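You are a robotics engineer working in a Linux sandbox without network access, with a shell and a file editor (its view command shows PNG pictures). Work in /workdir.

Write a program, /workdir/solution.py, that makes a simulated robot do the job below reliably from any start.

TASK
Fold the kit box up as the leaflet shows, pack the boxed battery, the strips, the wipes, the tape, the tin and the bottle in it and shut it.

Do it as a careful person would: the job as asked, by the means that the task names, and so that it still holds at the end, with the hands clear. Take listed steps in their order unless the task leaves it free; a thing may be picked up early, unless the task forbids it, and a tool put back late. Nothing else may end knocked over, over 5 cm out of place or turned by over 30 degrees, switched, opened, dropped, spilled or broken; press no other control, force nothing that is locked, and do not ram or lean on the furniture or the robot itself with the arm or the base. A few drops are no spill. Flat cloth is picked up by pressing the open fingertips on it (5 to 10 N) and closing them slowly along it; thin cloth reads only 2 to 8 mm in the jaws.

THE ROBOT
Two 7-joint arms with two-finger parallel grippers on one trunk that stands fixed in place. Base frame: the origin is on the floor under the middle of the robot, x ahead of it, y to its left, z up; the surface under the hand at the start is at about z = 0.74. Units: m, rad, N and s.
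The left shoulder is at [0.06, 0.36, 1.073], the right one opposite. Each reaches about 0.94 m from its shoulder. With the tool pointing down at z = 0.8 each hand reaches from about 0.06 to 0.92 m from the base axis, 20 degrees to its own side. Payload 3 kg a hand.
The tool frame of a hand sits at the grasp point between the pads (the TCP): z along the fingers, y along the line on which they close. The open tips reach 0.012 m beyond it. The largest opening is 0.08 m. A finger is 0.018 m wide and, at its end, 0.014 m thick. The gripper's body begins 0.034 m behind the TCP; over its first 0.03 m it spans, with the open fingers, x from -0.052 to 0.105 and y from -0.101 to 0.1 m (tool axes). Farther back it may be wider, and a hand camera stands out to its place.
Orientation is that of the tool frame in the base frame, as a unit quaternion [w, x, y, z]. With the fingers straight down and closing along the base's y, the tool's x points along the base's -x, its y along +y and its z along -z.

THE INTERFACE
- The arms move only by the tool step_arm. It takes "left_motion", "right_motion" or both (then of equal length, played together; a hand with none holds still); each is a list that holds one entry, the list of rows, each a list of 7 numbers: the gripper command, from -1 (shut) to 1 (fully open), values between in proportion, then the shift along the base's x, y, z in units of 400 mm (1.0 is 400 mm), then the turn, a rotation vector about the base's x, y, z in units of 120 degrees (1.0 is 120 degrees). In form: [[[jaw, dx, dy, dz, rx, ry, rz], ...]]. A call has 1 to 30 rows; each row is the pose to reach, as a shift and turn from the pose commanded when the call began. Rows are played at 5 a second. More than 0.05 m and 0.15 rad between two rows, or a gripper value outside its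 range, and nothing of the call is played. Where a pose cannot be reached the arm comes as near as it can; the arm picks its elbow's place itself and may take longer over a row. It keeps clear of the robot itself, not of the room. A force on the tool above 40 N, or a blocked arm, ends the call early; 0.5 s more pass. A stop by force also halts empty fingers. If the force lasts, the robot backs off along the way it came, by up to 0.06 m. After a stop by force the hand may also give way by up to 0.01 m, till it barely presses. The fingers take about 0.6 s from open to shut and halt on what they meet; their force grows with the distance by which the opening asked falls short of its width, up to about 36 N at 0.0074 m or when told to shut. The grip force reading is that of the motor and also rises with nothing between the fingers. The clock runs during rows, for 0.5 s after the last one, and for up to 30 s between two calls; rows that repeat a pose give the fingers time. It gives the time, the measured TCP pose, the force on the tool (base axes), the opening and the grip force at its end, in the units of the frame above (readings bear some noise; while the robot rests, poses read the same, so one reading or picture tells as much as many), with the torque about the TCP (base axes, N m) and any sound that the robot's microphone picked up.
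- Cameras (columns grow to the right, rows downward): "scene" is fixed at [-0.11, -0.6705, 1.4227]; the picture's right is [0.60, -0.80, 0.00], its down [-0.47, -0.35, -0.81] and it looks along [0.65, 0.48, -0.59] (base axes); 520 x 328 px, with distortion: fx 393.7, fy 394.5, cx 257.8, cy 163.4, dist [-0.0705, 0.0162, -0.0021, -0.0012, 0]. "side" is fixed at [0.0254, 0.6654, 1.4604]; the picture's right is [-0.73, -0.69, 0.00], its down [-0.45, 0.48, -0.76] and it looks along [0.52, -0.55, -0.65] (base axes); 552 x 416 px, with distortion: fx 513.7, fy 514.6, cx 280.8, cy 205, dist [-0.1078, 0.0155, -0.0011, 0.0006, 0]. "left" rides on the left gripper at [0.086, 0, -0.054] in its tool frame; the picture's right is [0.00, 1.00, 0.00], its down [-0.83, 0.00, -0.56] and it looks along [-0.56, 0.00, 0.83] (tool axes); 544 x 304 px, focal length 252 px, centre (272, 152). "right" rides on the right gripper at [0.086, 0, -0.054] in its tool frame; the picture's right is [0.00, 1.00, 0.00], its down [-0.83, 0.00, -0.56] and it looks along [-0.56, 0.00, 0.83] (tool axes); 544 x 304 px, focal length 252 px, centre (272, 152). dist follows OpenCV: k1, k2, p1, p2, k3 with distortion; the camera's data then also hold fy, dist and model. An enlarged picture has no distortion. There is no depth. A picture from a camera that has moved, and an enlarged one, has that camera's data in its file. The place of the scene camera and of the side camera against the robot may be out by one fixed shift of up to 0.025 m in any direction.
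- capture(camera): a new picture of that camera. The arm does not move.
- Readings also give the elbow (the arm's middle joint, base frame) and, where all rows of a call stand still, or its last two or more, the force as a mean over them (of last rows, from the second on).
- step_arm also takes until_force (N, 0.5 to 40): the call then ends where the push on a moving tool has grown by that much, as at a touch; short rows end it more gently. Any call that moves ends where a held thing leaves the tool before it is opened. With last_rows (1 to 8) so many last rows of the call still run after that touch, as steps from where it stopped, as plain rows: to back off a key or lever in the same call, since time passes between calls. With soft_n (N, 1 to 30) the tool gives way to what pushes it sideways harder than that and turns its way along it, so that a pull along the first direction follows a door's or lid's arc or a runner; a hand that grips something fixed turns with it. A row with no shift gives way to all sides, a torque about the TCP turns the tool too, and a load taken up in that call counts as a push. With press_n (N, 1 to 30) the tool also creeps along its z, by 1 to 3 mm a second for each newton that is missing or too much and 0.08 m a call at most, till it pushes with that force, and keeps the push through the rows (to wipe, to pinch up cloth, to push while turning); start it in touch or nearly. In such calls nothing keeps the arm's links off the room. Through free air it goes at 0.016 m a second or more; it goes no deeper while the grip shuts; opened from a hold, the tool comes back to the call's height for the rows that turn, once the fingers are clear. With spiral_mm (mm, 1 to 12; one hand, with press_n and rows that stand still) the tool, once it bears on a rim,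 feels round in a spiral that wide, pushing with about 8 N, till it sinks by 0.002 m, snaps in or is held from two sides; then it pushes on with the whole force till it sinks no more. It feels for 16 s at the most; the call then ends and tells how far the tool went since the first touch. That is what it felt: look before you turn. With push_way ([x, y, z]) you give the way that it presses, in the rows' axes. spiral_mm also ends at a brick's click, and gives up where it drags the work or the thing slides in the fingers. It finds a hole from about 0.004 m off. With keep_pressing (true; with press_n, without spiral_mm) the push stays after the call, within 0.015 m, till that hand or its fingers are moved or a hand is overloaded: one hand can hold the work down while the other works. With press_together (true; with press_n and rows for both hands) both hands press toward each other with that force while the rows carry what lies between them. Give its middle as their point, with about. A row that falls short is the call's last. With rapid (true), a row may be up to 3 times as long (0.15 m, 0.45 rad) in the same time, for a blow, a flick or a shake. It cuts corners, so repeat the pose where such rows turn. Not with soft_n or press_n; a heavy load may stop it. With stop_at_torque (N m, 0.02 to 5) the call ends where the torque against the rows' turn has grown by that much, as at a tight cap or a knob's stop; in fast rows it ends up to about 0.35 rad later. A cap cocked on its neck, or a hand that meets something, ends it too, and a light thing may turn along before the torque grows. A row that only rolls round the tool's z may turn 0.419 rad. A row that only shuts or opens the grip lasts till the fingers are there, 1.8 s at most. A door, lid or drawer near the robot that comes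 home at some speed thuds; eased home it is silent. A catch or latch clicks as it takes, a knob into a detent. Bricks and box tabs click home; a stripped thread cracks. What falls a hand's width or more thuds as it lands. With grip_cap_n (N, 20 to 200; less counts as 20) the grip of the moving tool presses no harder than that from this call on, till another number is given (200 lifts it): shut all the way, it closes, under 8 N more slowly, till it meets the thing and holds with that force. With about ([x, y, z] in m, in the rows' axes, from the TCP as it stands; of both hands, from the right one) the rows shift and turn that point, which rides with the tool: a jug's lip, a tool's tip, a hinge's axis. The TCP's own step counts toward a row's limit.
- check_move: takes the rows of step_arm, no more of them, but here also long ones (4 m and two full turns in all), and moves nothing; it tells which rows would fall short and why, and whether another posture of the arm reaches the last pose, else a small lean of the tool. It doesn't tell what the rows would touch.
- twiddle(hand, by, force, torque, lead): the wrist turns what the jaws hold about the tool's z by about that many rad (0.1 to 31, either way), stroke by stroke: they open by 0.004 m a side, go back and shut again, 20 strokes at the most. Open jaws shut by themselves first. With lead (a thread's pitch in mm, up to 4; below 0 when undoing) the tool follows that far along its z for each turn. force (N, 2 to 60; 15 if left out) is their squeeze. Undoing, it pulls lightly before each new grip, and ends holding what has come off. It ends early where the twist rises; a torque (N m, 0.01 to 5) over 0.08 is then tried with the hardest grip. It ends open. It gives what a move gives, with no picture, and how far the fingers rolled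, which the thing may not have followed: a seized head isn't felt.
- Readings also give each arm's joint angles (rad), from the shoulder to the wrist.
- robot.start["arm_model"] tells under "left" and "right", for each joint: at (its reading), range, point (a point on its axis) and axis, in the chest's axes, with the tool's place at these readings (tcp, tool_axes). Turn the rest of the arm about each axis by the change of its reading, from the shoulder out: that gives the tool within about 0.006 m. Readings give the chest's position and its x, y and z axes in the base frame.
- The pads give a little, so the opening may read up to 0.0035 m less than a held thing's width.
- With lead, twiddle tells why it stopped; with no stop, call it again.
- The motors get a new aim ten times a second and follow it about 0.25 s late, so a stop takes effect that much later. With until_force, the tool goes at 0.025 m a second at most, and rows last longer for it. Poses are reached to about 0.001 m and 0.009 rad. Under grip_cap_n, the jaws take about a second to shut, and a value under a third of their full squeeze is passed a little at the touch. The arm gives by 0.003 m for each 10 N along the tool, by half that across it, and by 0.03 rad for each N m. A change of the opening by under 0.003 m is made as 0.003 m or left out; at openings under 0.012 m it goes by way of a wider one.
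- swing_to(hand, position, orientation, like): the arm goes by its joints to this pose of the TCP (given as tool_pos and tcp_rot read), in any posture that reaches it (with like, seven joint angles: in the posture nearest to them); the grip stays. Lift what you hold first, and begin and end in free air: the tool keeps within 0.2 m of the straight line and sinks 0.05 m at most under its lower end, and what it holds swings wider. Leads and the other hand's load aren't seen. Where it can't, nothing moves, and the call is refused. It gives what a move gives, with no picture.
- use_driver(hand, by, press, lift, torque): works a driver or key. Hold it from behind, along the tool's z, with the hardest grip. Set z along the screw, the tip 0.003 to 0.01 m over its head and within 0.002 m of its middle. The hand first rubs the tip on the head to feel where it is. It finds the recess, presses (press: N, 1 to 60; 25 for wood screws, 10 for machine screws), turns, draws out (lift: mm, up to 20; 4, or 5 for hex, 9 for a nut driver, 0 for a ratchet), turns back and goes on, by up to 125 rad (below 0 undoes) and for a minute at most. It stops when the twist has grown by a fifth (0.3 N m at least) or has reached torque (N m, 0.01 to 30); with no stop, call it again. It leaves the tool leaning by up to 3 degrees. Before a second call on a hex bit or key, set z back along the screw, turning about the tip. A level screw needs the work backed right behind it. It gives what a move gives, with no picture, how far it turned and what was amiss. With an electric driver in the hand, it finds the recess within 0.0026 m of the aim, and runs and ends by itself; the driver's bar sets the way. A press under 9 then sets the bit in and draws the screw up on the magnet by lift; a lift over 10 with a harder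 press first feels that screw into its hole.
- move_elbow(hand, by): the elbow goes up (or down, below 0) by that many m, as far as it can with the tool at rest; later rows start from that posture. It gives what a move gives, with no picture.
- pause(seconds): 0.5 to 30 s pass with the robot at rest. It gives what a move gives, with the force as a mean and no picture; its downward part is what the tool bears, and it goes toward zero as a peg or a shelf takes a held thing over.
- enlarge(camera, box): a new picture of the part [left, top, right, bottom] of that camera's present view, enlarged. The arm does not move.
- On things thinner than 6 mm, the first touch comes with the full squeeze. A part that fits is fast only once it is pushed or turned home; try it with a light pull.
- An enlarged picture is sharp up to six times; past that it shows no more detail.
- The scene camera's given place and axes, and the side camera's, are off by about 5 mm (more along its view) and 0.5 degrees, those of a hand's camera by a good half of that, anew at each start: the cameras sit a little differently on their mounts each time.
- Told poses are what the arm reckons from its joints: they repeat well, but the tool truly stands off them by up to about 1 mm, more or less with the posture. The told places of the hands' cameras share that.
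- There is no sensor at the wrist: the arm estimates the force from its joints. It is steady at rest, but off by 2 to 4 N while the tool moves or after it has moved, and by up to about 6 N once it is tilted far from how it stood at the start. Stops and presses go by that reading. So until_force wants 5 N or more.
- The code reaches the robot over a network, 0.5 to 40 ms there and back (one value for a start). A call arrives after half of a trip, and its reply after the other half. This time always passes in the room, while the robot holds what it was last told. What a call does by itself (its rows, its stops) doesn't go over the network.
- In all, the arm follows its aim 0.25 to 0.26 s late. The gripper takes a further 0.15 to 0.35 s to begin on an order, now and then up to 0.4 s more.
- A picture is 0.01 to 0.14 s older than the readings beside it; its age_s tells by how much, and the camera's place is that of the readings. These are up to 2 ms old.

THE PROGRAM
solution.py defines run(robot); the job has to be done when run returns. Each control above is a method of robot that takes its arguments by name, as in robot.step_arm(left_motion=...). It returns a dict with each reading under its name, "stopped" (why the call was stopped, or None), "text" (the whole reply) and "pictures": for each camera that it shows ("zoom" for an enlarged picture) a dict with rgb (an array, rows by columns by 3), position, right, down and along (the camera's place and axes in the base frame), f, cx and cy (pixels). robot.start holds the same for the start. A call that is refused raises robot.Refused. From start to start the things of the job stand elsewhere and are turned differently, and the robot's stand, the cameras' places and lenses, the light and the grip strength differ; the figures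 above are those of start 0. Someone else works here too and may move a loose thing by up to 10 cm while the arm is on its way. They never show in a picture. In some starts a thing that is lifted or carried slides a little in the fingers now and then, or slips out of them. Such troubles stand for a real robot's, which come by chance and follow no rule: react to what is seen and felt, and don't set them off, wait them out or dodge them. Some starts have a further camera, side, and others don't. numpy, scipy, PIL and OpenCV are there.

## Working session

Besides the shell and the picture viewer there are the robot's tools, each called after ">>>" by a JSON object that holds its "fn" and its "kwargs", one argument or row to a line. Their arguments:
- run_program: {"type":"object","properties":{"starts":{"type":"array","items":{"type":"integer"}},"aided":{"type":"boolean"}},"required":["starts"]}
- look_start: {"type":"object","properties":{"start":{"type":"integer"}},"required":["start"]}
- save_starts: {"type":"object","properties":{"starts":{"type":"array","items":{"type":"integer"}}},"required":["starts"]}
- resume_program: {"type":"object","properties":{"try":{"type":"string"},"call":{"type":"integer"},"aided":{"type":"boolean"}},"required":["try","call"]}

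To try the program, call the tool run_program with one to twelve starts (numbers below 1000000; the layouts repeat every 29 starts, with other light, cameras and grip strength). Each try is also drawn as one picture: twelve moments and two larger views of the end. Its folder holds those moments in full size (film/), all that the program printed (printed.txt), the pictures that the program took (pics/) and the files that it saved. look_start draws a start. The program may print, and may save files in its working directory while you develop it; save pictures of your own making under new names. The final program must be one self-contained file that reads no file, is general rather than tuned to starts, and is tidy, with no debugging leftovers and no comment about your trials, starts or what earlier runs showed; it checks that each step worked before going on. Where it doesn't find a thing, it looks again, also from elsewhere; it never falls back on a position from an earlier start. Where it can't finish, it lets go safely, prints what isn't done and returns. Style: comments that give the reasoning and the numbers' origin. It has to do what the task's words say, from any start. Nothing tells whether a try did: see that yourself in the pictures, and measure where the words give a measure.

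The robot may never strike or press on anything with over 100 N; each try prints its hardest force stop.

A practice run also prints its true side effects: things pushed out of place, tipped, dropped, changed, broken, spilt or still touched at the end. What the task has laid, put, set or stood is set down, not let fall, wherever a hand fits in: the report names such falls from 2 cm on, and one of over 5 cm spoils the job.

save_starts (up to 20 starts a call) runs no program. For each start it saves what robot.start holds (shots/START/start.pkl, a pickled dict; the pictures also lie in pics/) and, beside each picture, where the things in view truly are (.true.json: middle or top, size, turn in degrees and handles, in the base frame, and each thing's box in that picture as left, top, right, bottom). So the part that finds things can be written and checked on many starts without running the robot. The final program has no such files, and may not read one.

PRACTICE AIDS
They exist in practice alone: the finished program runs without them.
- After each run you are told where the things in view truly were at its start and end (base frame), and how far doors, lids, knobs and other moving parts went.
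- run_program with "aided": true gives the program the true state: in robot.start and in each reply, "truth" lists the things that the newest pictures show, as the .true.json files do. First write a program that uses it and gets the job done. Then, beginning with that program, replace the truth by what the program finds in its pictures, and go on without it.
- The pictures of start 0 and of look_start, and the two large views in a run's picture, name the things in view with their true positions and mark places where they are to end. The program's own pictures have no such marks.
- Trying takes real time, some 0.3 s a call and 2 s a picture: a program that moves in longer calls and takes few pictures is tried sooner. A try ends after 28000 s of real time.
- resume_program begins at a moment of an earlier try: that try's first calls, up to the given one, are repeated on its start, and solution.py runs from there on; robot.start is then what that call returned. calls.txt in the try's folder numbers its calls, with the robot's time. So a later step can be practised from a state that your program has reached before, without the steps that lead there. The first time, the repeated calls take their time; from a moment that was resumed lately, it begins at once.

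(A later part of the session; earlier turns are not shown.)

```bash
        crease, o, R, way = np.r_[crease, 0.0], heading(out), attitude(camera), self.box.way(-heading(out))
        part, now = TIP + np.array([9, 13, 0]) * np.round(R.T @ -o), self.folds.get(name, 0)

        def rise(p, a, start):
            return at(p + UP * length * (sin(a) - sin(start)) - o * length * (cos(start) - cos(a)), R, part)

        if now < 9:
            # Friction carries the edge to 32 degrees. That leaves it about 12 mm up, enough for the finger's side.
            self.meet_edge(hand, holder, crease + lift_at + o * length, out, R, push)
            p = self.tip(hand, part)[0]
            arms.press(hand, [rise(p, a, 0) for a in [*np.arange(1, 10, 1.25), *range(10, 33, 2)] + [32] * 4], push, way)
            show(self, 'lifted', hand)  # DEV
            q = self.box.unpose(arms.pose(hand), part)[0]
            give = (q - crease) @ o - length * cos(32)
            if abs(give) > 10:
                raise Upset(f'the {name} did not come up')
            crease, now = crease + o * give, 14
            outside = crease + o * (length + 6) + UP * (q[2] + 8)
            arms.move(hand, at(q + o * 3 + UP * 8, R, part), at(outside + lift_at, R, part), at(outside, R, part), step=15, free=True)
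        else:
            self.hover({hand: (crease + o * (length * cos(min(now, 85)) + 20), R, 0)})
        p = crease + o * (length * cos(min(now, 85)) + 3.5) + UP * max(2.2, length * sin(now) - 12)
        arms.move(hand, at(p + o * 3 * (now > 14), R, part), at(p, R, part), step=15, may_stop=True)
        if now < 56:
            arms.press(hand, [rise(p, a, now) for a in [now] * 5 + [*np.arange(now + 2, 61, 4)]], 8, way)
        show(self, '60', hand)  # DEV
        # Up to the vertical the edge rests on the finger's side; beyond it the finger's corner bears 12 mm from the edge.
        r = length - 12
        arc = [at(crease + o * (length * cos(a) + 1.5) + UP * (length * sin(a) - 11.5), R, part) for a in (68, 76, 84) if a > now - 4]
        over = [at(crease + o * (r * cos(a) + 1.5 * sin(a)) + UP * (1.5 + r * sin(a) - 1.5 * cos(a)),
                   attitude(camera, lean * min(1, (a - 92) / 40), out), part) for a in np.linspace(92, angle, int((angle - 92) / 8) + 1)]
        arms.move(hand, *arc, *over)
        show(self, 'folded', hand)  # DEV
        arms.pause(6)
        arms.move(hand, *over[-2::-2], at(crease + o * 20 + UP * r, R, part), free=True)
        self.folds[name] = 0.58 * angle

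    def expect(self, name, least, most=180):
        self.inspect(*[{name: a} for a in (self.folds.get(name, 0), 45, 15, 0)])
        if not least <= self.folds[name] <= most:
            raise Upset(f'the {name} stands at {self.folds[name]:.0f} degrees')

    def fold_side(self, name):
        """Beyond 140 degrees the ears would be bent back by the flat walls."""
        s = 1 if 'near' in name else -1
        if self.folds.get(name, 0) < 72:
            self.hold_for(self.B, -10 * s, 55, attitude(0, 12, 90), 25, self.F, (s * 156, -65), attitude(0))
            self.fold_panel(name, self.F, self.B, (s * 106.5, -65), 50, 0, 140, 13)
            self.expect(name, 72)

    def fold_ear(self, name):
        """Pinches an ear and turns it about its crease: a finger's push would bend the side instead."""
        su, sv = 1 if 'near' in name else -1, 1 if 'back' in name else -1
        arms, (hand, holder) = self.arms, (self.B, self.F)[::sv]
        tilt, start = turn([0, 1, 0], su * 4), self.folds.get(name, 0)

        def grip(a, height=31):
            spin = tilt @ turn(UP, su * sv * a)
            return [su * 106.5, sv * 85.7, 1.5] + spin @ [0, sv * 38, height], spin @ attitude(-90 * su * sv)

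        def sweep(angles):
            arms.move(hand, *[self.box.pose(*grip(a)) for a in angles])

        if arms.force(holder)[2] > 12 and self.tip(holder)[0][2] < 12:
            self.hover({hand: (*grip(start), 40)}, 75)
            self.check(hand)
        else:
            self.hold_for(holder, 0, -170 if sv > 0 else 215, attitude(0, 10, -90 * sv), 25, hand, *grip(start), 40)
        self.descend(hand, *grip(start))
        arms.move(hand, opening=0, grip_cap_n=20)
        show(self, 'pinched', hand)  # DEV
        if not 1.2 < arms.opening(hand) < 6:
            raise Upset(f'the {name} is not between the fingers')
        try:
            sweep(np.arange(start + 7, 154, 7.5).tolist() + [154])
        finally:
            spin = tilt.T @ self.box.unpose(arms.pose(hand))[1] @ attitude(-90 * su * sv).T
            self.folds[name] = max(start, 0.58 * ((su * sv * bearing(spin[:, 0]) + 20) % 360 - 20))
        arms.pause(6)
        pinched = arms.opening(hand) > 1.2
        sweep(np.linspace(154, 90, 9)[1:])
        arms.move(hand, opening=30)
        arms.move(hand, self.box.pose(*grip(90, 80)), free=True)
        show(self, 'ear released', hand)  # DEV
        if not pinched:
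            self.folds[name] = start
            raise Upset(f'the {name} slipped from the fingers')

    def raise_front(self):
        """Front wall, wall top and inner wall lie as one chain. Lifted by its end and held, it stays 20 mm up."""
        arms, hand, R, way = self.arms, self.F, attitude(0), self.box.way([0, 1, 0])
        self.hold_for(self.B, 0, 20, attitude(0, 10, 90), 25, hand, (0, -200), R)
        at = self.box.pose
        part = self.meet_edge(hand, self.B, np.array([0, -194.3, 0]), -90, R, 11)
        p = self.tip(hand, part)[0]
        arms.press(hand, [at(p + [0, h * h / 190, h], R, part) for h in [1, 2, 3, 4, 6, 8, *range(10, 62, 3)] + [61] * 14], 11, way)
        show(self, 'lifted', hand)  # DEV
        p[1] = self.box.unpose(arms.pose(hand), part)[0][1] - 61 * 61 / 190
        arms.move(hand, *[at(p + [0, h * h / 190, h], R, part) for h in (55, 48, 41, 34, 27)], at([0, -200, 24], R, part))
        arms.move(hand, at([0, -206, 24], R, part), step=10, free=True)
        self.folds.update(front=9, top=6, inner=1)

    def roll_front(self):
        """Pushes the front wall up, then the wall top and the inner wall over the ears and down into the tray."""
        arms, hand, R, part = self.arms, self.F, attitude(0), TIP - [0, 13, 0]

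        def pushing(front, top, inner, r, opening, lean):
            """The leading finger's corner on the inner wall, r from its crease, with the three creases at these angles."""
            def along(a):
                return np.array([0, -cos(a), sin(a)])
            slope = front + top + inner
            p = [0, -89, 1.5] + 50 * along(front) + 7 * along(front + top) + r * along(slope) + 1.5 * along(slope - 90)
            return self.box.pose(p, attitude(0, lean, 90), TIP - [0, opening / 2 + 13, 0]) + (opening,)

        self.hold(self.B, 0, 215, attitude(0, 10, 90), 12)
        self.check()
        at, way = self.box.pose, self.box.way([0, 1, 0])
        arms.move(hand, at([0, -200, 13], R, part), at([0, -194, 13], R, part), step=4)
        arms.press(hand, [arms.aim[hand]] * 5, 7, way)
        show(self, 'engaged', hand)  # DEV
        p = self.tip(hand, part)[0]
        arms.press(hand, [at(p + [0, h * h / 130 + h * 0.3, h], R, part) for h in range(3, 53, 3)], 7, way)
        show(self, 'up', hand)  # DEV
        # The crease with the longest lever gives first: the front wall until the ears stop it, then the wall top.
        # The hand leans in so that the finger keeps its lever when the inner wall comes down on the ears.
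        for states in (((48, 12, 11, 38, 0, 0), (66, 10, 9, 38, 0, 0), (83, 8, 7, 38, 0, 0), (91, 11, 9, 37, 25, 0)),
                       ((92, 25, 13, 36, 50, 0), (91, 45, 13, 35, 50, 8), (88, 58, 13, 34, 50, 15), (88, 72, 13, 34, 50, 25)),
                       ((89, 78, 23, 34, 50, 33), (89, 78, 41, 34, 50, 42), (89, 80, 53, 34, 50, 45))):
            arms.move(hand, *[pushing(*state) for state in states], step=4, twist=2.5)
            show(self, f'roll {states[-1]}', hand)  # DEV
        # The hand rights itself and closes, one finger inside the inner wall and one outside the front wall.
        arms.move(hand, *[at([0, inner, w], attitude(0, lean, 90), TIP - [0, (inner - outer) / 2, 0]) + (inner - outer,)
                          for inner, outer, w, lean in ((-64, -114, 37, 28), (-61, -106, 33, 12), (-60, -94, 29, 0),
                                                        (-61, -92, 22, 0), (-63, -91, 17, 0))], step=2.5, twist=2.5)
        show(self, 'rolled', hand)  # DEV

    def latch_front(self):
        """With both walls pinched, the palm presses the wall top down and rocks; eased, the two tabs click into their slots."""
        arms, at, hand, R, down = self.arms, self.box.pose, self.F, attitude(0), [0, 0, -1]
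        self.lift(self.B)
        arms.move(hand, at([0, -81, 17], R) + (20,), step=4)
        clicks = 0
        for rock in (2, 2.5, 3, 3):
            arms.move(hand, at([0, -85.7, 11], R), step=2, free=True, may_stop=True)
            arms.move(hand, *[at([0, -85.7, 11], R)] * 3, opening=8.3, grip_cap_n=200)
            show(self, 'squeezed', hand)  # DEV
            arms.move(hand, at([0, -85.7, -1], R), step=1.5, may_stop=True)
            clicks += arms.heard('click')
            show(self, 'down', hand)  # DEV
            arms.press(hand, [at([0, -85.7, -1], attitude(0, rock * a, 90)) for a in (1, 1, -1, -1) * 3 + (0, 0)], 30, down, may_stop=True)
            clicks += arms.heard('click')
            show(self, 'rocked', hand)  # DEV
            arms.press(hand, [arms.aim[hand]] * 8, 30, down, opening=12, may_stop=True)
            clicks += arms.heard('click')
            show(self, 'eased', hand)  # DEV
            if clicks >= 2:
                break
        arms.move(hand, at([0, -85.7, 12], R), step=4, may_stop=True)
        arms.move(hand, opening=70)
        self.lift(hand)
        return clicks

    def fold_front(self):
        self.raise_front()
        self.roll_front()
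        clicks = self.latch_front()
        self.inspect(dict(front=89, top=88, inner=91), dict(front=52, top=52, inner=45), dict(front=9, top=6, inner=1))
        if clicks < 2 or self.folds['front'] < 83:
            raise Upset('the tabs are not in their slots')
        self.folds.update(top=88, inner=91)

    def fold_flap(self):
        """The flap is left short of square, so that it bears on the inner wall: its friction keeps the lid shut."""
        if self.folds.get('flap', 0) < 70:
            self.hold_for(self.F, 0, 195, attitude(-90, 25, -90), 30, self.B, (0, 350), attitude(90))
            self.fold_panel('flap', self.B, self.F, (0, 307), 41, 90, 132, 22, lean=0)
            self.expect('flap', 70)

    def fold_wing(self, name):
        """The wings are left beyond square, so that they pass inside the side walls."""
        s = 1 if 'near' in name else -1
        if self.folds.get(name, 0) < 89:
            self.hold_for(self.F, -50 * s, 222, attitude(-90, 22, -90), 25, self.B, (s * 144, 250), attitude(0))
            self.fold_panel(name, self.B, self.F, (s * 102, 274), 41.5, 0, 165, 15, (0, -24, 0))
            self.expect(name, 89)

    def on_lid(self, back, lid, r, R, edge):
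        """The finger's point `edge` on the lid's outside, r from its crease; the lid's end rests on its side while it is low."""
        def along(a):
            return np.array([0, cos(a), sin(a)])
        slope, low = back + lid, back + lid < 90
        p = [0, 89, 1.5] + 50 * along(back) + (168 if low else r) * along(slope) + 1.5 * along(slope - 90)
        return self.box.pose(p, R, TIP + edge - UP * 16 * low)

    def fold_back(self):
        """Raises the back wall against the ears. The lid's weight takes it down to about 30 degrees again."""
        arms, F, B, flap = self.arms, self.F, self.B, self.folds['flap']

        def grip(a):
            return ([0, 89, 1.5] + turn([1, 0, 0], a) @ [0, 218 + 20 * cos(flap), 20 * sin(flap)],
                    turn([1, 0, 0], flap - 90 + min(a, 48)) @ attitude(0))

        def lifting(slope, lid=8):
            return self.on_lid(slope - lid, lid, 152, attitude(90, np.clip(60 - slope * 2 / 3, 0, 45), 90), [-9, 0, 0])

        # The empty tray would tip, so F holds it by the front wall.
        start = self.folds.get('back', 0) + self.folds.get('lid', 0)
        self.hover({F: ((0, -85.7), attitude(0), 40), B: (*grip(start), 40)}, self.top() + 37)
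        self.check()
        self.descend(F, [0, -85.7, 30], attitude(0))
        arms.move(F, opening=0, grip_cap_n=20)
        if start < 20:
            self.descend(B, *grip(start))
            arms.move(B, opening=0, grip_cap_n=20)
            show(self, 'pinched', B, F)  # DEV
            if arms.opening(B) < 1.2:
                raise Upset('the flap is not between the fingers')
            arms.move(B, *[self.box.pose(*grip(a)) for a in np.arange(start + 3, 58, 3)])
            arms.pause(3)
            arms.move(B, *[self.box.pose(*grip(a)) for a in range(54, 26, -3)])
            arms.move(B, opening=50)
            p, R = self.tip(B)
            arms.move(B, self.box.pose(p - R[:, 2] * 45, R))
            show(self, 'clear', B)  # DEV
        p, R = self.box.unpose(lifting(25))
        self.hover({B: (p + [0, 35, 0], R, 0)}, 200)
        self.descend(B, p + [0, 35, 0], R)
        arms.move(B, *[lifting(slope) for slope in (25, 35, 45, 60, 75, 88)], lifting(102, 12), step=10)
        show(self, 'up', B)  # DEV
        arms.pause(2)
        arms.move(B, *[lifting(slope) for slope in (88, 75, 60, 48)], step=20)
        p, R = self.tip(B)
        arms.move(B, self.box.pose(p + [0, 40, 0], R))
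        arms.move(F, opening=50)
        self.folds.update(back=30, lid=3)
        self.inspect(*[dict(back=a, lid=b) for a, b in ((30, 3), (45, 3), (15, 0), (0, 0))])
        if self.folds['back'] + self.folds['lid'] < 20:
            raise Upset('the back wall did not come up')

    # ------------------------------------------------------------ making room

    def make_room(self):
        """Slides the box to where the hands reach it and clear the leaflet; items that lie in the way go aside first."""
        to_fold = [name for name in STEPS if name not in self.done]
        for _ in range(6):
            goal, blocked, cost = plan_place(self.box, self.folds, to_fold, self.leaflet, self.edge, self.loose(), 'near side' in self.done)
            if to_fold[0] == 'back':
                raised = {**self.folds, 'back': 33}
                blocked += [name for name, spot in self.loose().items() if self.choose_grasp(name, spot, raised).cost > 50]
            log('plan', goal.origin[:2].round(), round(goal.yaw), blocked, round(cost, 1))  # DEV
            if blocked:
                self.put_aside(blocked[0], goal)
            elif goal is not self.box:
                self.slide(goal)
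            else:
                return
            self.inspect()

    def slide(self, goal):
        """Pressing on the blank doesn't drag it, so it is led by the near side wall."""
        arms, hand, R = self.arms, self.B, turn([0, 1, 0], 6) @ attitude(90)
        p = np.array([106.5 + 22 * sin(6), 50, 22])
        self.hover({hand: (p, R, 50), self.F: ((100, -200), attitude(0), 0)}, self.top() + 37)
        self.check()
        self.descend(hand, p, R)
        arms.move(hand, opening=0, grip_cap_n=30)
        show(self, 'pinched', hand)  # DEV
        if not 1.2 < arms.opening(hand) < 12:
            raise Upset('the side wall is not between the fingers')
        now = np.r_[self.box.origin[:2], goal.yaw + wrap(self.box.yaw - goal.yaw)]
        places = [Frame(*slide_way(now, np.r_[goal.origin[:2], goal.yaw], k), goal.mirror) for k in np.linspace(0, 1, 7)]
        try:
            arms.move(hand, *[place.pose(p + UP, R) for place in places], step=6, twist=2, carrying=True)
        finally:
            self.box = min(places, key=lambda place: np.linalg.norm(place.pose(p, R)[0] - arms.pose(hand)[0]))
        show(self, 'slid', hand)  # DEV
        arms.move(hand, opening=40)

    # ------------------------------------------------------------ carrying (base frame)

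    def obstacles(self, but, folds=None):
        others = [item_points(name, spot) for name, spot in self.items.items() if name != but]
        return np.vstack([box_points(self.box, folds or self.folds), self.clutter, *others])

    def choose_grasp(self, name, spot, folds=None):
        """The plainest grip that the arm reaches and that keeps the hand off the box, the leaflet and the other things."""
        length, width, height, _ = ITEMS[name]
        p = spot.middle + UP * (GRIP_HEIGHT - height / 2)
        hand = min(HANDS, key=lambda h: np.linalg.norm(p[:2] - SHOULDERS[h]))
        points = self.obstacles(name, folds)
        points = points[np.linalg.norm((points - p)[:, :2], axis=1) < 260]
        sides = [(a, width) for a in (range(0, 360, 15) if name in ROUND else (spot.yaw, spot.yaw + 180))]
        sides += [(spot.yaw + a, length) for a in (90, 270) if name in ('wipes', 'strips')]
        grasps = []
        for (camera, across), lean, spare in itertools.product(sides, (0, 15, -15, 28, -28), (22, 10)):
            R, opening, away = attitude(camera, lean, camera), min(across + spare, 80), abs(camera % 360 - 180)
            tcp = p + UP * 9 * abs(sin(lean)) - R @ TIP
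            cost = away / 120 + 3 * (lean != 0) + abs(lean) / 15 + 4 * (across != width) + (spare < 20)
            # The wrist rolls 130 degrees toward the other arm's side and well past the back on its own.
            cost += 60 * (away > 172 or (camera % 360 - 180) * (1 if hand == 'left' else -1) > 122)
            cost += 60 * (np.linalg.norm((tcp - 210 * R[:, 2])[:2] - SHOULDERS[hand]) > REACH + 5)
            if cost < min((g.cost for g in grasps), default=np.inf):
                blocks = hand_blocks(opening)
                gap = min(gap_to(points, (tcp, R), blocks[:4]) + 3, gap_to(points, (tcp, R), blocks[4:]) - 3,
                          self.leaflet.gap(hand_corners(tcp + R @ TIP, R)).min() - 5)
                grasps.append(Grasp(cost + 100 * (gap < 3) + max(0, 14 - gap) / 4, hand, R, across, opening, lean == 0 and across == width))
        return min(grasps, key=lambda g: g.cost)

    def travel(self, hand, p, R, opening=None):
        """Brings the fingertips to p, as low as is clear on the way: what slips then doesn't fall far."""
        name, (q, Q) = self.held.get(hand), self.arms.aim[hand]
        q, points = q + Q @ TIP, self.obstacles(name)
        blocks = np.vstack([hand_blocks(self.arms.jaw[hand] if name else 80), [(-55, 55, -36, 36, 22)][:bool(name)] or np.empty((0, 5))])
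        for z in np.arange(p[2], TABLE + 320, 15):
            way = [(np.r_[q[:2], max(q[2], z)] - Q @ TIP, Q), (np.r_[p[:2], z] - R @ TIP, R)]
            rows = self.arms.route(hand, way, step=25, twist=12)[len(self.arms.route(hand, way[:1], step=25)):]
            if all(gap_to(points, row, blocks) > 6 and self.leaflet.gap(hand_corners(row[0] + row[1] @ TIP, row[1])).min() > 8 for row in rows[:-1]):
                break
        way[1] += (self.arms.jaw[hand] if opening is None else opening,)
        self.arms.go({hand: way + [(p - R @ TIP, R)]}, carrying=bool(name))

    def park(self, hand):
        """Out of the other hand's way, with the tray in view."""
        p, R = self.tip(hand)
        goal = [100, -290 if hand == self.F else 380, 260]
        if np.linalg.norm(p - goal) > 30:
            self.arms.go({hand: [self.box.pose([p[0], p[1], max(p[2], self.top() + 40)], R), self.box.pose(goal, attitude(0, 12, 180))]})

    def seek(self, name):
        """Looks for an item that isn't where it was: from above the box, then all over the table."""
        for stations in (None, SURVEY[:2], SURVEY[2:] + SURVEY[:1], SECOND_LOOK + SURVEY[:1]):
            if stations is None:
                self.stand_back()
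            views = self.look_round(stations) if stations else [self.view(hand) for hand in HANDS]
            if not self.find_items(views, [name], np.inf if stations else 200):
                return
        raise Upset(f'the {name} is not seen')

    def pick(self, name):
        """Looks at the item from just above it, takes it and answers with the grasp."""
        arms, height = self.arms, ITEMS[name][2]
        if name not in self.items:
            self.seek(name)
        for _ in range(5):
            spot = self.items[name]
            grasp = self.choose_grasp(name, spot)
            log('grasp', name, spot.middle.round(), round(spot.yaw), f'cost {grasp.cost:.1f}', grasp.hand, round(bearing(grasp.R[:, 0])), grasp.opening, grasp.plain)  # DEV
            if grasp.cost > 55:
                raise Upset(f'there is no room to take the {name}')
            hand, R = grasp.hand, grasp.R
            self.park(HANDS[hand == 'left'])
            self.travel(hand, np.r_[spot.middle[:2], TABLE + 70], R, grasp.opening)
            view = self.view(hand)
            spots = [s for s in find_item(view, name, spot.middle[2] - height / 2, spot.middle, 130) if s.score > 0.62]
            item_seen(self, name, spots, view)  # DEV
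            if not spots:
                self.seek(name)
                continue
            self.items[name] = seen_at = min(spots, key=lambda s: np.linalg.norm(s.middle - spot.middle))
            spin = wrap(seen_at.yaw - spot.yaw, 180)
            if np.linalg.norm(seen_at.middle - spot.middle) > 10 or abs(spin) > 10:
                continue
            R = turn(UP, spin) @ R
            tcp = seen_at.middle + UP * (GRIP_HEIGHT - height / 2 + 9 * abs(R[2, 0])) - R @ TIP
            arms.move(hand, (tcp + UP * 45, R), (tcp + UP * 22, R), step=15)
            if not self.lower(hand, tcp, R):
                raise Upset(f'a finger met something beside the {name}')
            arms.move(hand, opening=0, grip_cap_n=20)
            show(self, 'gripped', hand)  # DEV
            if not -6 < arms.opening(hand) - grasp.width < 3:
                raise Upset(f'the {name} is not between the fingers')
            self.held[hand] = name
            arms.move(hand, (tcp + UP * 20, R), step=10, carrying=True)
            return grasp._replace(R=R)
        raise Upset(f'the {name} is not seen from close by')

    def lower(self, hand, tcp, R, slack=2.0):
        """Feels down to this pose; answers whether it came within `slack` of it before it met something."""
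        for _ in range(3):
            before = self.arms.pose(hand)[0][2]
            if self.arms.move(hand, (tcp, R), step=5, until_force=8, may_stop=True, carrying=hand in self.held):
                return True
            if 'left the tool' in self.arms.last['stopped']:
                raise Upset('it slipped from the fingers')
            if before - self.arms.pose(hand)[0][2] < 1 and self.arms.force(hand)[2] > 8:
                break
        return self.arms.pose(hand)[0][2] - tcp[2] < slack

    def set_down(self, name, grasp, middle, R, spare):
        """Sets the held item down with its middle at this place, which its place in the fingers is allowed for."""
        arms, hand, height = self.arms, grasp.hand, ITEMS[name][2]
        below = UP * (height / 2 - GRIP_HEIGHT - 9 * abs(R[2, 0]))
        local = self.box.local(middle)
        self.travel(hand, np.r_[middle[:2], TABLE + 72], R)
        if not -6 < arms.opening(hand) - grasp.width < 3:
            raise Upset(f'the {name} slipped from the fingers')
        views = self.check() if middle[2] - height / 2 > TABLE + 1 else [self.view(h) for h in HANDS]
        middle = self.box.point(local) if middle[2] - height / 2 > TABLE + 1 else middle
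        held = arms.pose(hand)[0] + R @ TIP + below
        spots = [s for s in find_item(views[HANDS.index(hand)], name, held[2] - height / 2, held, 25) if s.score > 0.5]
        along = heading(bearing(R[:, 0]))
        off = along * np.clip((spots[0].middle - held) @ along, -20, 20) if spots else 0
        log('in hand', name, [(round(s.score, 2), ((s.middle - held) @ turn(UP, bearing(along))).round(1).tolist(), round(wrap(s.yaw - bearing(along), 180))) for s in spots])  # DEV
        tcp = middle - off - below - R @ TIP
        arms.move(hand, (np.r_[tcp[:2], arms.aim[hand][0][2]], R), carrying=True)
        if not self.lower(hand, tcp, R, 10):
            raise Upset(f'the {name} met something on its way down')
        show(self, 'set', hand)  # DEV
        arms.move(hand, opening=min(grasp.width + spare, 80))
        del self.held[hand]
        self.items[name] = Spot(middle, bearing(along) + 90 * (grasp.width != ITEMS[name][1]), 1)
        arms.move(hand, (tcp + UP * 25, R), step=8)
        arms.go({hand: [(tcp + UP * 75, R)]})

    def put_aside(self, name, goal):
        """To the nearest free place where it is out of the box's way and easy to take again."""
        spot, (length, _, height, _) = self.items[name], ITEMS[name]
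        places = block(np.arange(self.edge[0] + 60, 760, 15), np.arange(*self.span, 15), (TABLE + height / 2,))
        floor = Floor(goal.mirror, {**self.folds, 'back': 0, 'lid': 0}, [n for n in STEPS if n not in self.done])
        others = np.vstack([self.clutter, *[item_points(n, s) for n, s in self.items.items() if n != name]])
        now, then = np.r_[self.box.origin[:2], goal.yaw + wrap(self.box.yaw - goal.yaw)], np.r_[goal.origin[:2], goal.yaw]
        room = [floor.gap(Frame(*slide_way(now, then, k), goal.mirror).local(places)) - 15 for k in np.linspace(0, 1, 5)]
        room.append(np.linalg.norm(places[:, None, :2] - others[None, :, :2], axis=2).min(1) - 25)
        room = np.min(room, 0) - length / 2
        best = (np.inf,)
        for k in np.argsort(np.linalg.norm(places - spot.middle, axis=1) + 20 * np.maximum(-room, 0))[:40]:
            for yaw in (0,) if name in ROUND else (0, 90):
                cost = self.choose_grasp(name, Spot(places[k], yaw, 1), {**self.folds, 'back': max(33, self.folds.get('back', 0))}).cost
                best = min(best, (cost + np.linalg.norm(places[k] - spot.middle) / 100 + max(-room[k], 0), k, yaw))
        _, k, yaw = best
        log('aside', name, places[k], yaw, best[0])  # DEV
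        grasp = self.pick(name)
        camera = bearing(self.choose_grasp(name, Spot(places[k], yaw, 1)).R[:, 0])
        camera += wrap(90 - camera, 180) * 0 + (90 if camera % 360 < 180 else -90) * (grasp.width != ITEMS[name][1])
        self.set_down(name, grasp, places[k], turn(UP, camera - bearing(grasp.R[:, 0])) @ grasp.R, 14)

    def pack(self, name):
        if name in self.items and not self.choose_grasp(name, self.items[name]).plain:
            self.put_aside(name, self.box)
        grasp = self.pick(name)
        if not grasp.plain:
            raise Upset(f'the {name} has moved to an awkward place')
        u, v, along = SLOTS[name]
        middle = self.box.point([u, v, CARD + ITEMS[name][2] / 2])
        self.set_down(name, grasp, middle, self.box.pose([0, 0, 0], attitude(-along))[1], 5)
        view = self.view(grasp.hand)
        spots = [s for s in find_item(view, name, TABLE + CARD, middle, 20) if s.score > 0.45]
        item_seen(self, name, spots, view)  # DEV

    # ------------------------------------------------------------ shutting

    def shut(self):
        """B brings the lid over and holds it; F tucks the flap in behind the inner wall and presses the lid home."""
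        arms, F, B = self.arms, self.F, self.B
        R, toe, heel, flap = attitude(-90, 45, -90), TIP - [9, 0, 0], TIP + [9, 0, 0], self.folds['flap']

        def pushing(back, lid, r, lean, opening):
            outer = back + lid < 90 or lean < 180 - back - lid
            return self.on_lid(back, lid, r, attitude(0, lean, 90), [0, opening / 2 + 13 * outer, 0]) + (opening,)

        def tucking(lid, flap, off=0):
            def along(a):
                return np.array([0, cos(a), sin(a)])
            p = [0, 89, 51.5] + 168 * along(90 + lid) + 26 * along(90 + lid + flap) + (1.5 + off) * along(lid + flap)
            return self.box.pose(p, attitude(-90, 25, -90), toe)

        way = [(slope - 6, 6, 0, min(35, 60 - slope * 0.6), 0) for slope in (25, 35, 45, 60, 75, 88)]
        way += [(89, lid, 152, 8, 0) for lid in (12, 25, 38, 50)]
        now = self.folds['back'] + self.folds['lid']
        way = [state for state in way if state[0] + state[1] > min(now - 15, 138)]
        p, Q = self.box.unpose(pushing(*way[0]))
        self.hover({F: ((0, -110), R, 0), B: (p + [0, 30, 0], Q, 0)}, max(220, self.top() + 30))
        self.check()
        at = self.box.pose
        # F is a stop before the front wall, or B's push would slide the box.
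        self.descend(F, [0, -100, 45], R, toe)
        arms.move(F, at([0, -91, 45], R, toe), step=3)
        self.descend(B, p + [0, 30, 0], Q)
        arms.move(B, *[pushing(*state) for state in way], step=11)
        show(self, 'over', B, F)  # DEV
        # B opens as it goes down the lid, till its rear finger stands behind the back wall as the stop for F's push.
        arms.move(B, *[pushing(90, *state) for state in ((52, 148, 10, 20), (54, 140, 12, 40), (56, 130, 14, 60), (60, 112, 17, 80),
                                                        (66, 88, 21, 80), (72, 62, 24, 80), (72, 74.5, 23.5, 80))], step=6, twist=3)
        show(self, 'straddle', B, F)  # DEV
        arms.move(F, at([0, -115, 48], R, toe), tucking(72, flap, 30), step=15)
        arms.move(F, tucking(72, flap, 5), step=8)
        arms.move(F, *[tucking(*state) for state in ((72, flap), (72, max(flap, 85)), (72, 95), (73, 106), (75, 106), (77.5, 104))], step=2)
        show(self, 'tucked', F, B)  # DEV
        arms.move(B, pushing(90, 78, 75, 18, 80), step=3)
        show(self, 'follow', B, F)  # DEV
        p, Q = self.tip(F)
        arms.move(F, at(p + [0, -20, 4], Q), step=5)
        arms.move(F, at(p + [0, -20, 45], Q), at([0, -62, 98], Q, heel), step=15)
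        show(self, 'off flap', F, B)  # DEV
        arms.move(F, *[at([0, -66, h], Q, heel) for h in (80, 53)], step=2.5)
        show(self, 'pressed', F, B)  # DEV
        arms.pause(5)
        self.lift(B, 150)
        arms.move(F, at([0, -66, 62], Q, heel), step=3)
        self.folds.update(back=88, lid=92, flap=88)
        self.stand_back()
        arms.pause(5)
        self.inspect(dict(back=88, lid=92, flap=88), dict(back=84, lid=80, flap=80), dict(back=75, lid=57, flap=70), dict(back=60, lid=45, flap=70))
        if self.folds['back'] + self.folds['lid'] < 177:
            raise Upset('the lid has not stayed shut')

    # ------------------------------------------------------------ the whole

    def let_go(self):
        """Sets down what a hand still holds and takes both hands clear."""
        arms = self.arms
        for hand in HANDS:
            arms.aim[hand] = arms.pose(hand)
            name = self.held.get(hand)
            if name and arms.opening(hand) > 10:
                p, R = self.items[name].middle + UP * (GRIP_HEIGHT - ITEMS[name][2] / 2), arms.pose(hand)[1]
                self.travel(hand, np.r_[p[:2], TABLE + 72], R)
                self.lower(hand, p + UP * 9 * abs(R[2, 0]) - R @ TIP, R)
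            if arms.jaw[hand] < arms.opening(hand) - 0.7:
                arms.move(hand, opening=min(arms.opening(hand) + (10 if name else 30), 80), may_stop=True)
            self.held.pop(hand, None)
        for hand in HANDS:
            p, R = arms.pose(hand)
            arms.move(hand, (p + UP * 10, R), (p + UP * 30, R), step=8, free=True, may_stop=True)

    def step(self, name, fresh):
        if not fresh:
            self.inspect(*GUESSES.get(name, ({name: a} for a in (self.folds.get(name, 0), 45, 15, 0)) if name in PANELS else ()))
        if name not in ITEMS or name == 'battery' or not fresh:
            self.make_room()
        if name in ITEMS:
            self.pack(name)
        elif name in ('front', 'flap', 'back', 'lid'):
            {'front': self.fold_front, 'flap': self.fold_flap, 'back': self.fold_back, 'lid': self.shut}[name]()
        else:
            {'side': self.fold_side, 'ear': self.fold_ear, 'wing': self.fold_wing}[name.split()[-1]](name)


STEPS = ('near side', 'far side', 'near front ear', 'far front ear', 'near back ear', 'far back ear', 'front', 'flap',
         'near wing', 'far wing', 'back', *ITEMS, 'lid')
GUESSES = {'front': (dict(front=89, top=88, inner=91), dict(front=52, top=52, inner=45), dict(front=9, top=6, inner=1)),
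           'back': [dict(back=a, lid=b) for a, b in ((30, 3), (45, 3), (15, 0), (0, 0))],
           'lid': (dict(back=88, lid=92, flap=88), dict(back=75, lid=57, flap=70), dict(back=60, lid=30), dict(back=30, lid=3))}
E
cat > dev/dbg.py <<'E'
import pickle, copy, time, traceback
from PIL import Image
def log(*a):
    with open('log.txt','a') as f: print(*a,file=f)
SH={'lid flap':'flap','right lid wing':'Rwing','left lid wing':'Lwing','lid':'lid','left front ear':'LFe','right front ear':'RFe','left back ear':'LBe','right back ear':'RBe','back wall':'back','left side':'Ls','right side':'Rs','front wall':'front','wall top':'top','inner wall':'inner'}
def things(r):
    t=r.get('truth') or []
    return t['things'] if isinstance(t,dict) else t
def tr(r):
    o={}
    for x in things(r):
        n=x['name']
        if n=='kit box': o['box']=(x['centre'],x['yaw'],x['tilt'])
        elif 'now' in x and n.startswith('kit box'): o[SH[n[8:]]]=x['now']
    return o
def freeze(v):
    if isinstance(v,(Frame,Leaflet)): return ('@obj',type(v).__name__,copy.deepcopy(v.__dict__))
    if isinstance(v,Spot): return ('@spot',tuple(v))
    if isinstance(v,dict): return {k:freeze(x) for k,x in v.items()}
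    return v if isinstance(v,np.ndarray) and v.size>100 else copy.deepcopy(v)
def thaw(v):
    if isinstance(v,tuple) and v and isinstance(v[0],str) and v[0]=='@obj':
        o=object.__new__(globals()[v[1]]); o.__dict__.update(v[2]); return o
    if isinstance(v,tuple) and v and isinstance(v[0],str) and v[0]=='@spot': return Spot(*v[1])
    if isinstance(v,dict): return {k:thaw(x) for k,x in v.items()}
    return copy.deepcopy(v)
class Spy:
    """counts calls, keeps the newest reply and the program state before each call"""
    def __init__(s,robot,n0=0,states=None):
        s._r=robot; s.n=n0; s.start=robot.start; s.Refused=robot.Refused; s.reply=robot.start; s.states=states or {}; s.job=None; s.known={}; s.pics=[]
    def mark(s):
        if s.job is not None:
            a=s.job.arms
            s.states[s.n]=dict(arms=copy.deepcopy(dict(aim=a.aim,jaw=a.jaw,unsure=a.unsure,last={k:v for k,v in a.last.items() if k not in('pictures','arm_model','truth')})),job=freeze({k:v for k,v in s.job.__dict__.items() if k not in('arms','robot')}))
    def __getattr__(s,name):
        f=getattr(s._r,name)
        def call(**kw):
            s.mark(); r=f(**kw); s.n+=1; s.reply=r
            s.known.update({x['name']:dict(x,n=s.n) for x in things(r)})
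            if r.get('stopped') and 'as much as was asked' not in r['stopped']: log(f'   #{s.n} STOP',r['stopped'][:160])
            for l in r.get('text','').split('\n'):
                if any(w in l.lower() for w in('sound','heard','short','click','thud','out of reach')): log(f'   #{s.n} {l[:220]}')
            return r
        return call
    def dump(s):
        s.mark(); pickle.dump(s.states,open('states.pkl','wb')); pickle.dump(s.pics,open('views.pkl','wb'))
def keep(job,picture,hand):
    spy=job.robot
    spy.pics.append(dict(n=spy.n,picture=dict(picture,rgb=np.array(picture['rgb'],np.uint8)),hand=hand,reading={k:v for k,v in job.arms.last.items() if k not in('pictures','arm_model','truth')},truth=things(spy.reply),mount=job.mounts[hand].copy(),folds=dict(job.folds),box=freeze(getattr(job,'box',None))))
LAST={}
def show(job,tag,*hands):
    a=job.arms; spy=a.robot; t=tr(spy.reply); s=f"#{spy.n} {tag}: t={a.last['clock']:.0f} "
    for h in hands:
        p,R=job.box.unpose(a.pose(h)); F=job.box.axes.T@a.force(h)
        s+=f"{h[0]}({p[0]:.1f},{p[1]:.1f},{p[2]:.1f}) F({F[0]:.0f},{F[1]:.0f},{F[2]:.0f}) op{a.opening(h):.1f} "
    bx=t.pop('box',None)
    if bx:
        d=job.box.local(np.array(bx[0])*1000); e=wrap(bx[1]-job.box.yaw)
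        if np.hypot(*d[:2])>1.5 or abs(e)>1 or bx[2]: s+=f"off({d[0]:.0f},{d[1]:.0f},{e:.0f}d,tilt{bx[2]}) "
    s+=' '.join(f'{k}={v:.0f}' for k,v in t.items() if abs(v-LAST.get(k,0))>1.5); LAST.update({k:v for k,v in t.items() if abs(v-LAST.get(k,0))>1.5})
    log(s)
def true_frame(r):
    """box pose from the truth, yaw refined with the pivots of parts hinged on the floor"""
    T={x['name']:x for x in things(r)}; b=T['kit box']; c=np.array(b['centre'][:2])*1000; yaw=b['yaw']
    P={'left side':(-106.5,0),'right side':(106.5,0),'front wall':(0,-89),'back wall':(0,89)}
    num=0; den=1/0.29**2
    for n,q in P.items():
        x=T.get('kit box '+n)
        if x:
            d=np.array(x['pivot'][:2])*1000-c; e=(np.degrees(np.arctan2(d[1],d[0])-np.arctan2(q[1],q[0]))-yaw+180)%360-180
            w=(np.hypot(*q)*np.pi/180/0.41)**2; num+=w*e; den+=w
    yaw+=num/den
    return Frame(c[0],c[1],yaw,mirror=abs((yaw+180)%360-180)<90)
def true_folds(ts,mirror):
    o={}
    for x in ts:
        if 'now' in x and x['name'].startswith('kit box'):
            n=x['name'][8:].replace('lid ','').replace('wall top','top').replace(' wall','')
            o[n.replace('right','far' if mirror else 'near').replace('left','near' if mirror else 'far')]=x['now']
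    return o
def seen(job,tag,fit,views):
    spy=job.robot; s=f"#{spy.n} {tag} share {fit.share:.2f} +-{fit.unsure:.1f} moved {np.round(job.box.local(fit.place.origin)[:2],1).tolist()},{wrap(fit.place.yaw-job.box.yaw):.1f}"
    ts=[x for x in spy.known.values() if x['n']>spy.n-len(views)]; tf=true_folds(ts,job.box.mirror)
    if any(x['name']=='kit box' for x in ts):
        T=true_frame({'truth':ts}); s+=f" err {np.round(T.local(fit.place.origin)[:2],1).tolist()},{wrap(fit.place.yaw-T.yaw):.1f}"
    if tag=='inspect': s+=' '+' '.join(f"{k}={v:.0f}"+(f"/{tf[k]:.0f}" if k in tf else '') for k,v in fit.folds.items() if abs(v-job.folds.get(k,0))>1.5 or abs(v-tf.get(k,v))>3)
    log(s)
def item_seen(job,name,spots,view):
    x=job.robot.known.get('boxed battery' if name=='battery' else name)
    log('  seen',name,[(round(s.score,2),np.round(s.middle-np.array(x['centre'])*1000,1).tolist() if x else s.middle.round().tolist(),round(wrap(s.yaw-x['yaw'],180)) if x and name not in ROUND else 0) for s in spots],(job.box.local(np.array(x['centre'])*1000).round().tolist(),x['tilt']) if x else '')
def sheet(ims,name,cols=3):
    ims=list(ims)
    if not ims: return
    while len(ims)%cols and len(ims)>cols: ims.append(ims[0]*0)
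    Image.fromarray(np.vstack([np.hstack(ims[i:i+cols]) for i in range(0,len(ims),cols)])).save(name)
def harness(robot,body,resume=None):
    n0,states=0,None
    if resume:
        states={k:v for k,v in pickle.load(open(f'/workdir/runs/{resume[0]}/states.pkl','rb')).items() if k<=resume[1]}; n0=resume[1]
    spy=Spy(robot,n0,states)
    if resume: spy.start={**states[n0]['arms']['last'],**robot.start}
    job=Job(spy)
    if resume:
        st=copy.deepcopy(states[n0]); a=job.arms; a.aim,a.jaw,a.unsure=[st['arms'][k] for k in('aim','jaw','unsure')]; job.__dict__.update(thaw(st['job']))
    spy.job=job
    try: body(job)
    except Exception: log(traceback.format_exc())
    finally: spy.dump()
E
cat > dev/x.py <<'E'
def body(j):
    j.survey()
    fresh=False
    for name in STEPS[:6]:
        log(f'==== {name} #{j.robot.n} t={j.arms.last["clock"]:.0f}')
        j.step(name,fresh); j.done.append(name); fresh=True
    j.inspect()
def run(robot): harness(robot,body)
E
cat > dev/mk.sh <<'E'
#!/bin/bash
cd /workdir; cat dev/core.py dev/dbg.py dev/vision.py dev/things.py dev/plan.py dev/job.py dev/x.py > solution.py; python3 -c "exec(open('solution.py').read())"; python3 -m pyflakes solution.py 2>/dev/null | grep -i undefined; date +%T
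E
dev/mk.sh
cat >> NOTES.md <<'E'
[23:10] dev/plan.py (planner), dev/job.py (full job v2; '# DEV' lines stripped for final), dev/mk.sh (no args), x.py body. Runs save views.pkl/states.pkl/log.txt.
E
```

```text
22:50:10
```

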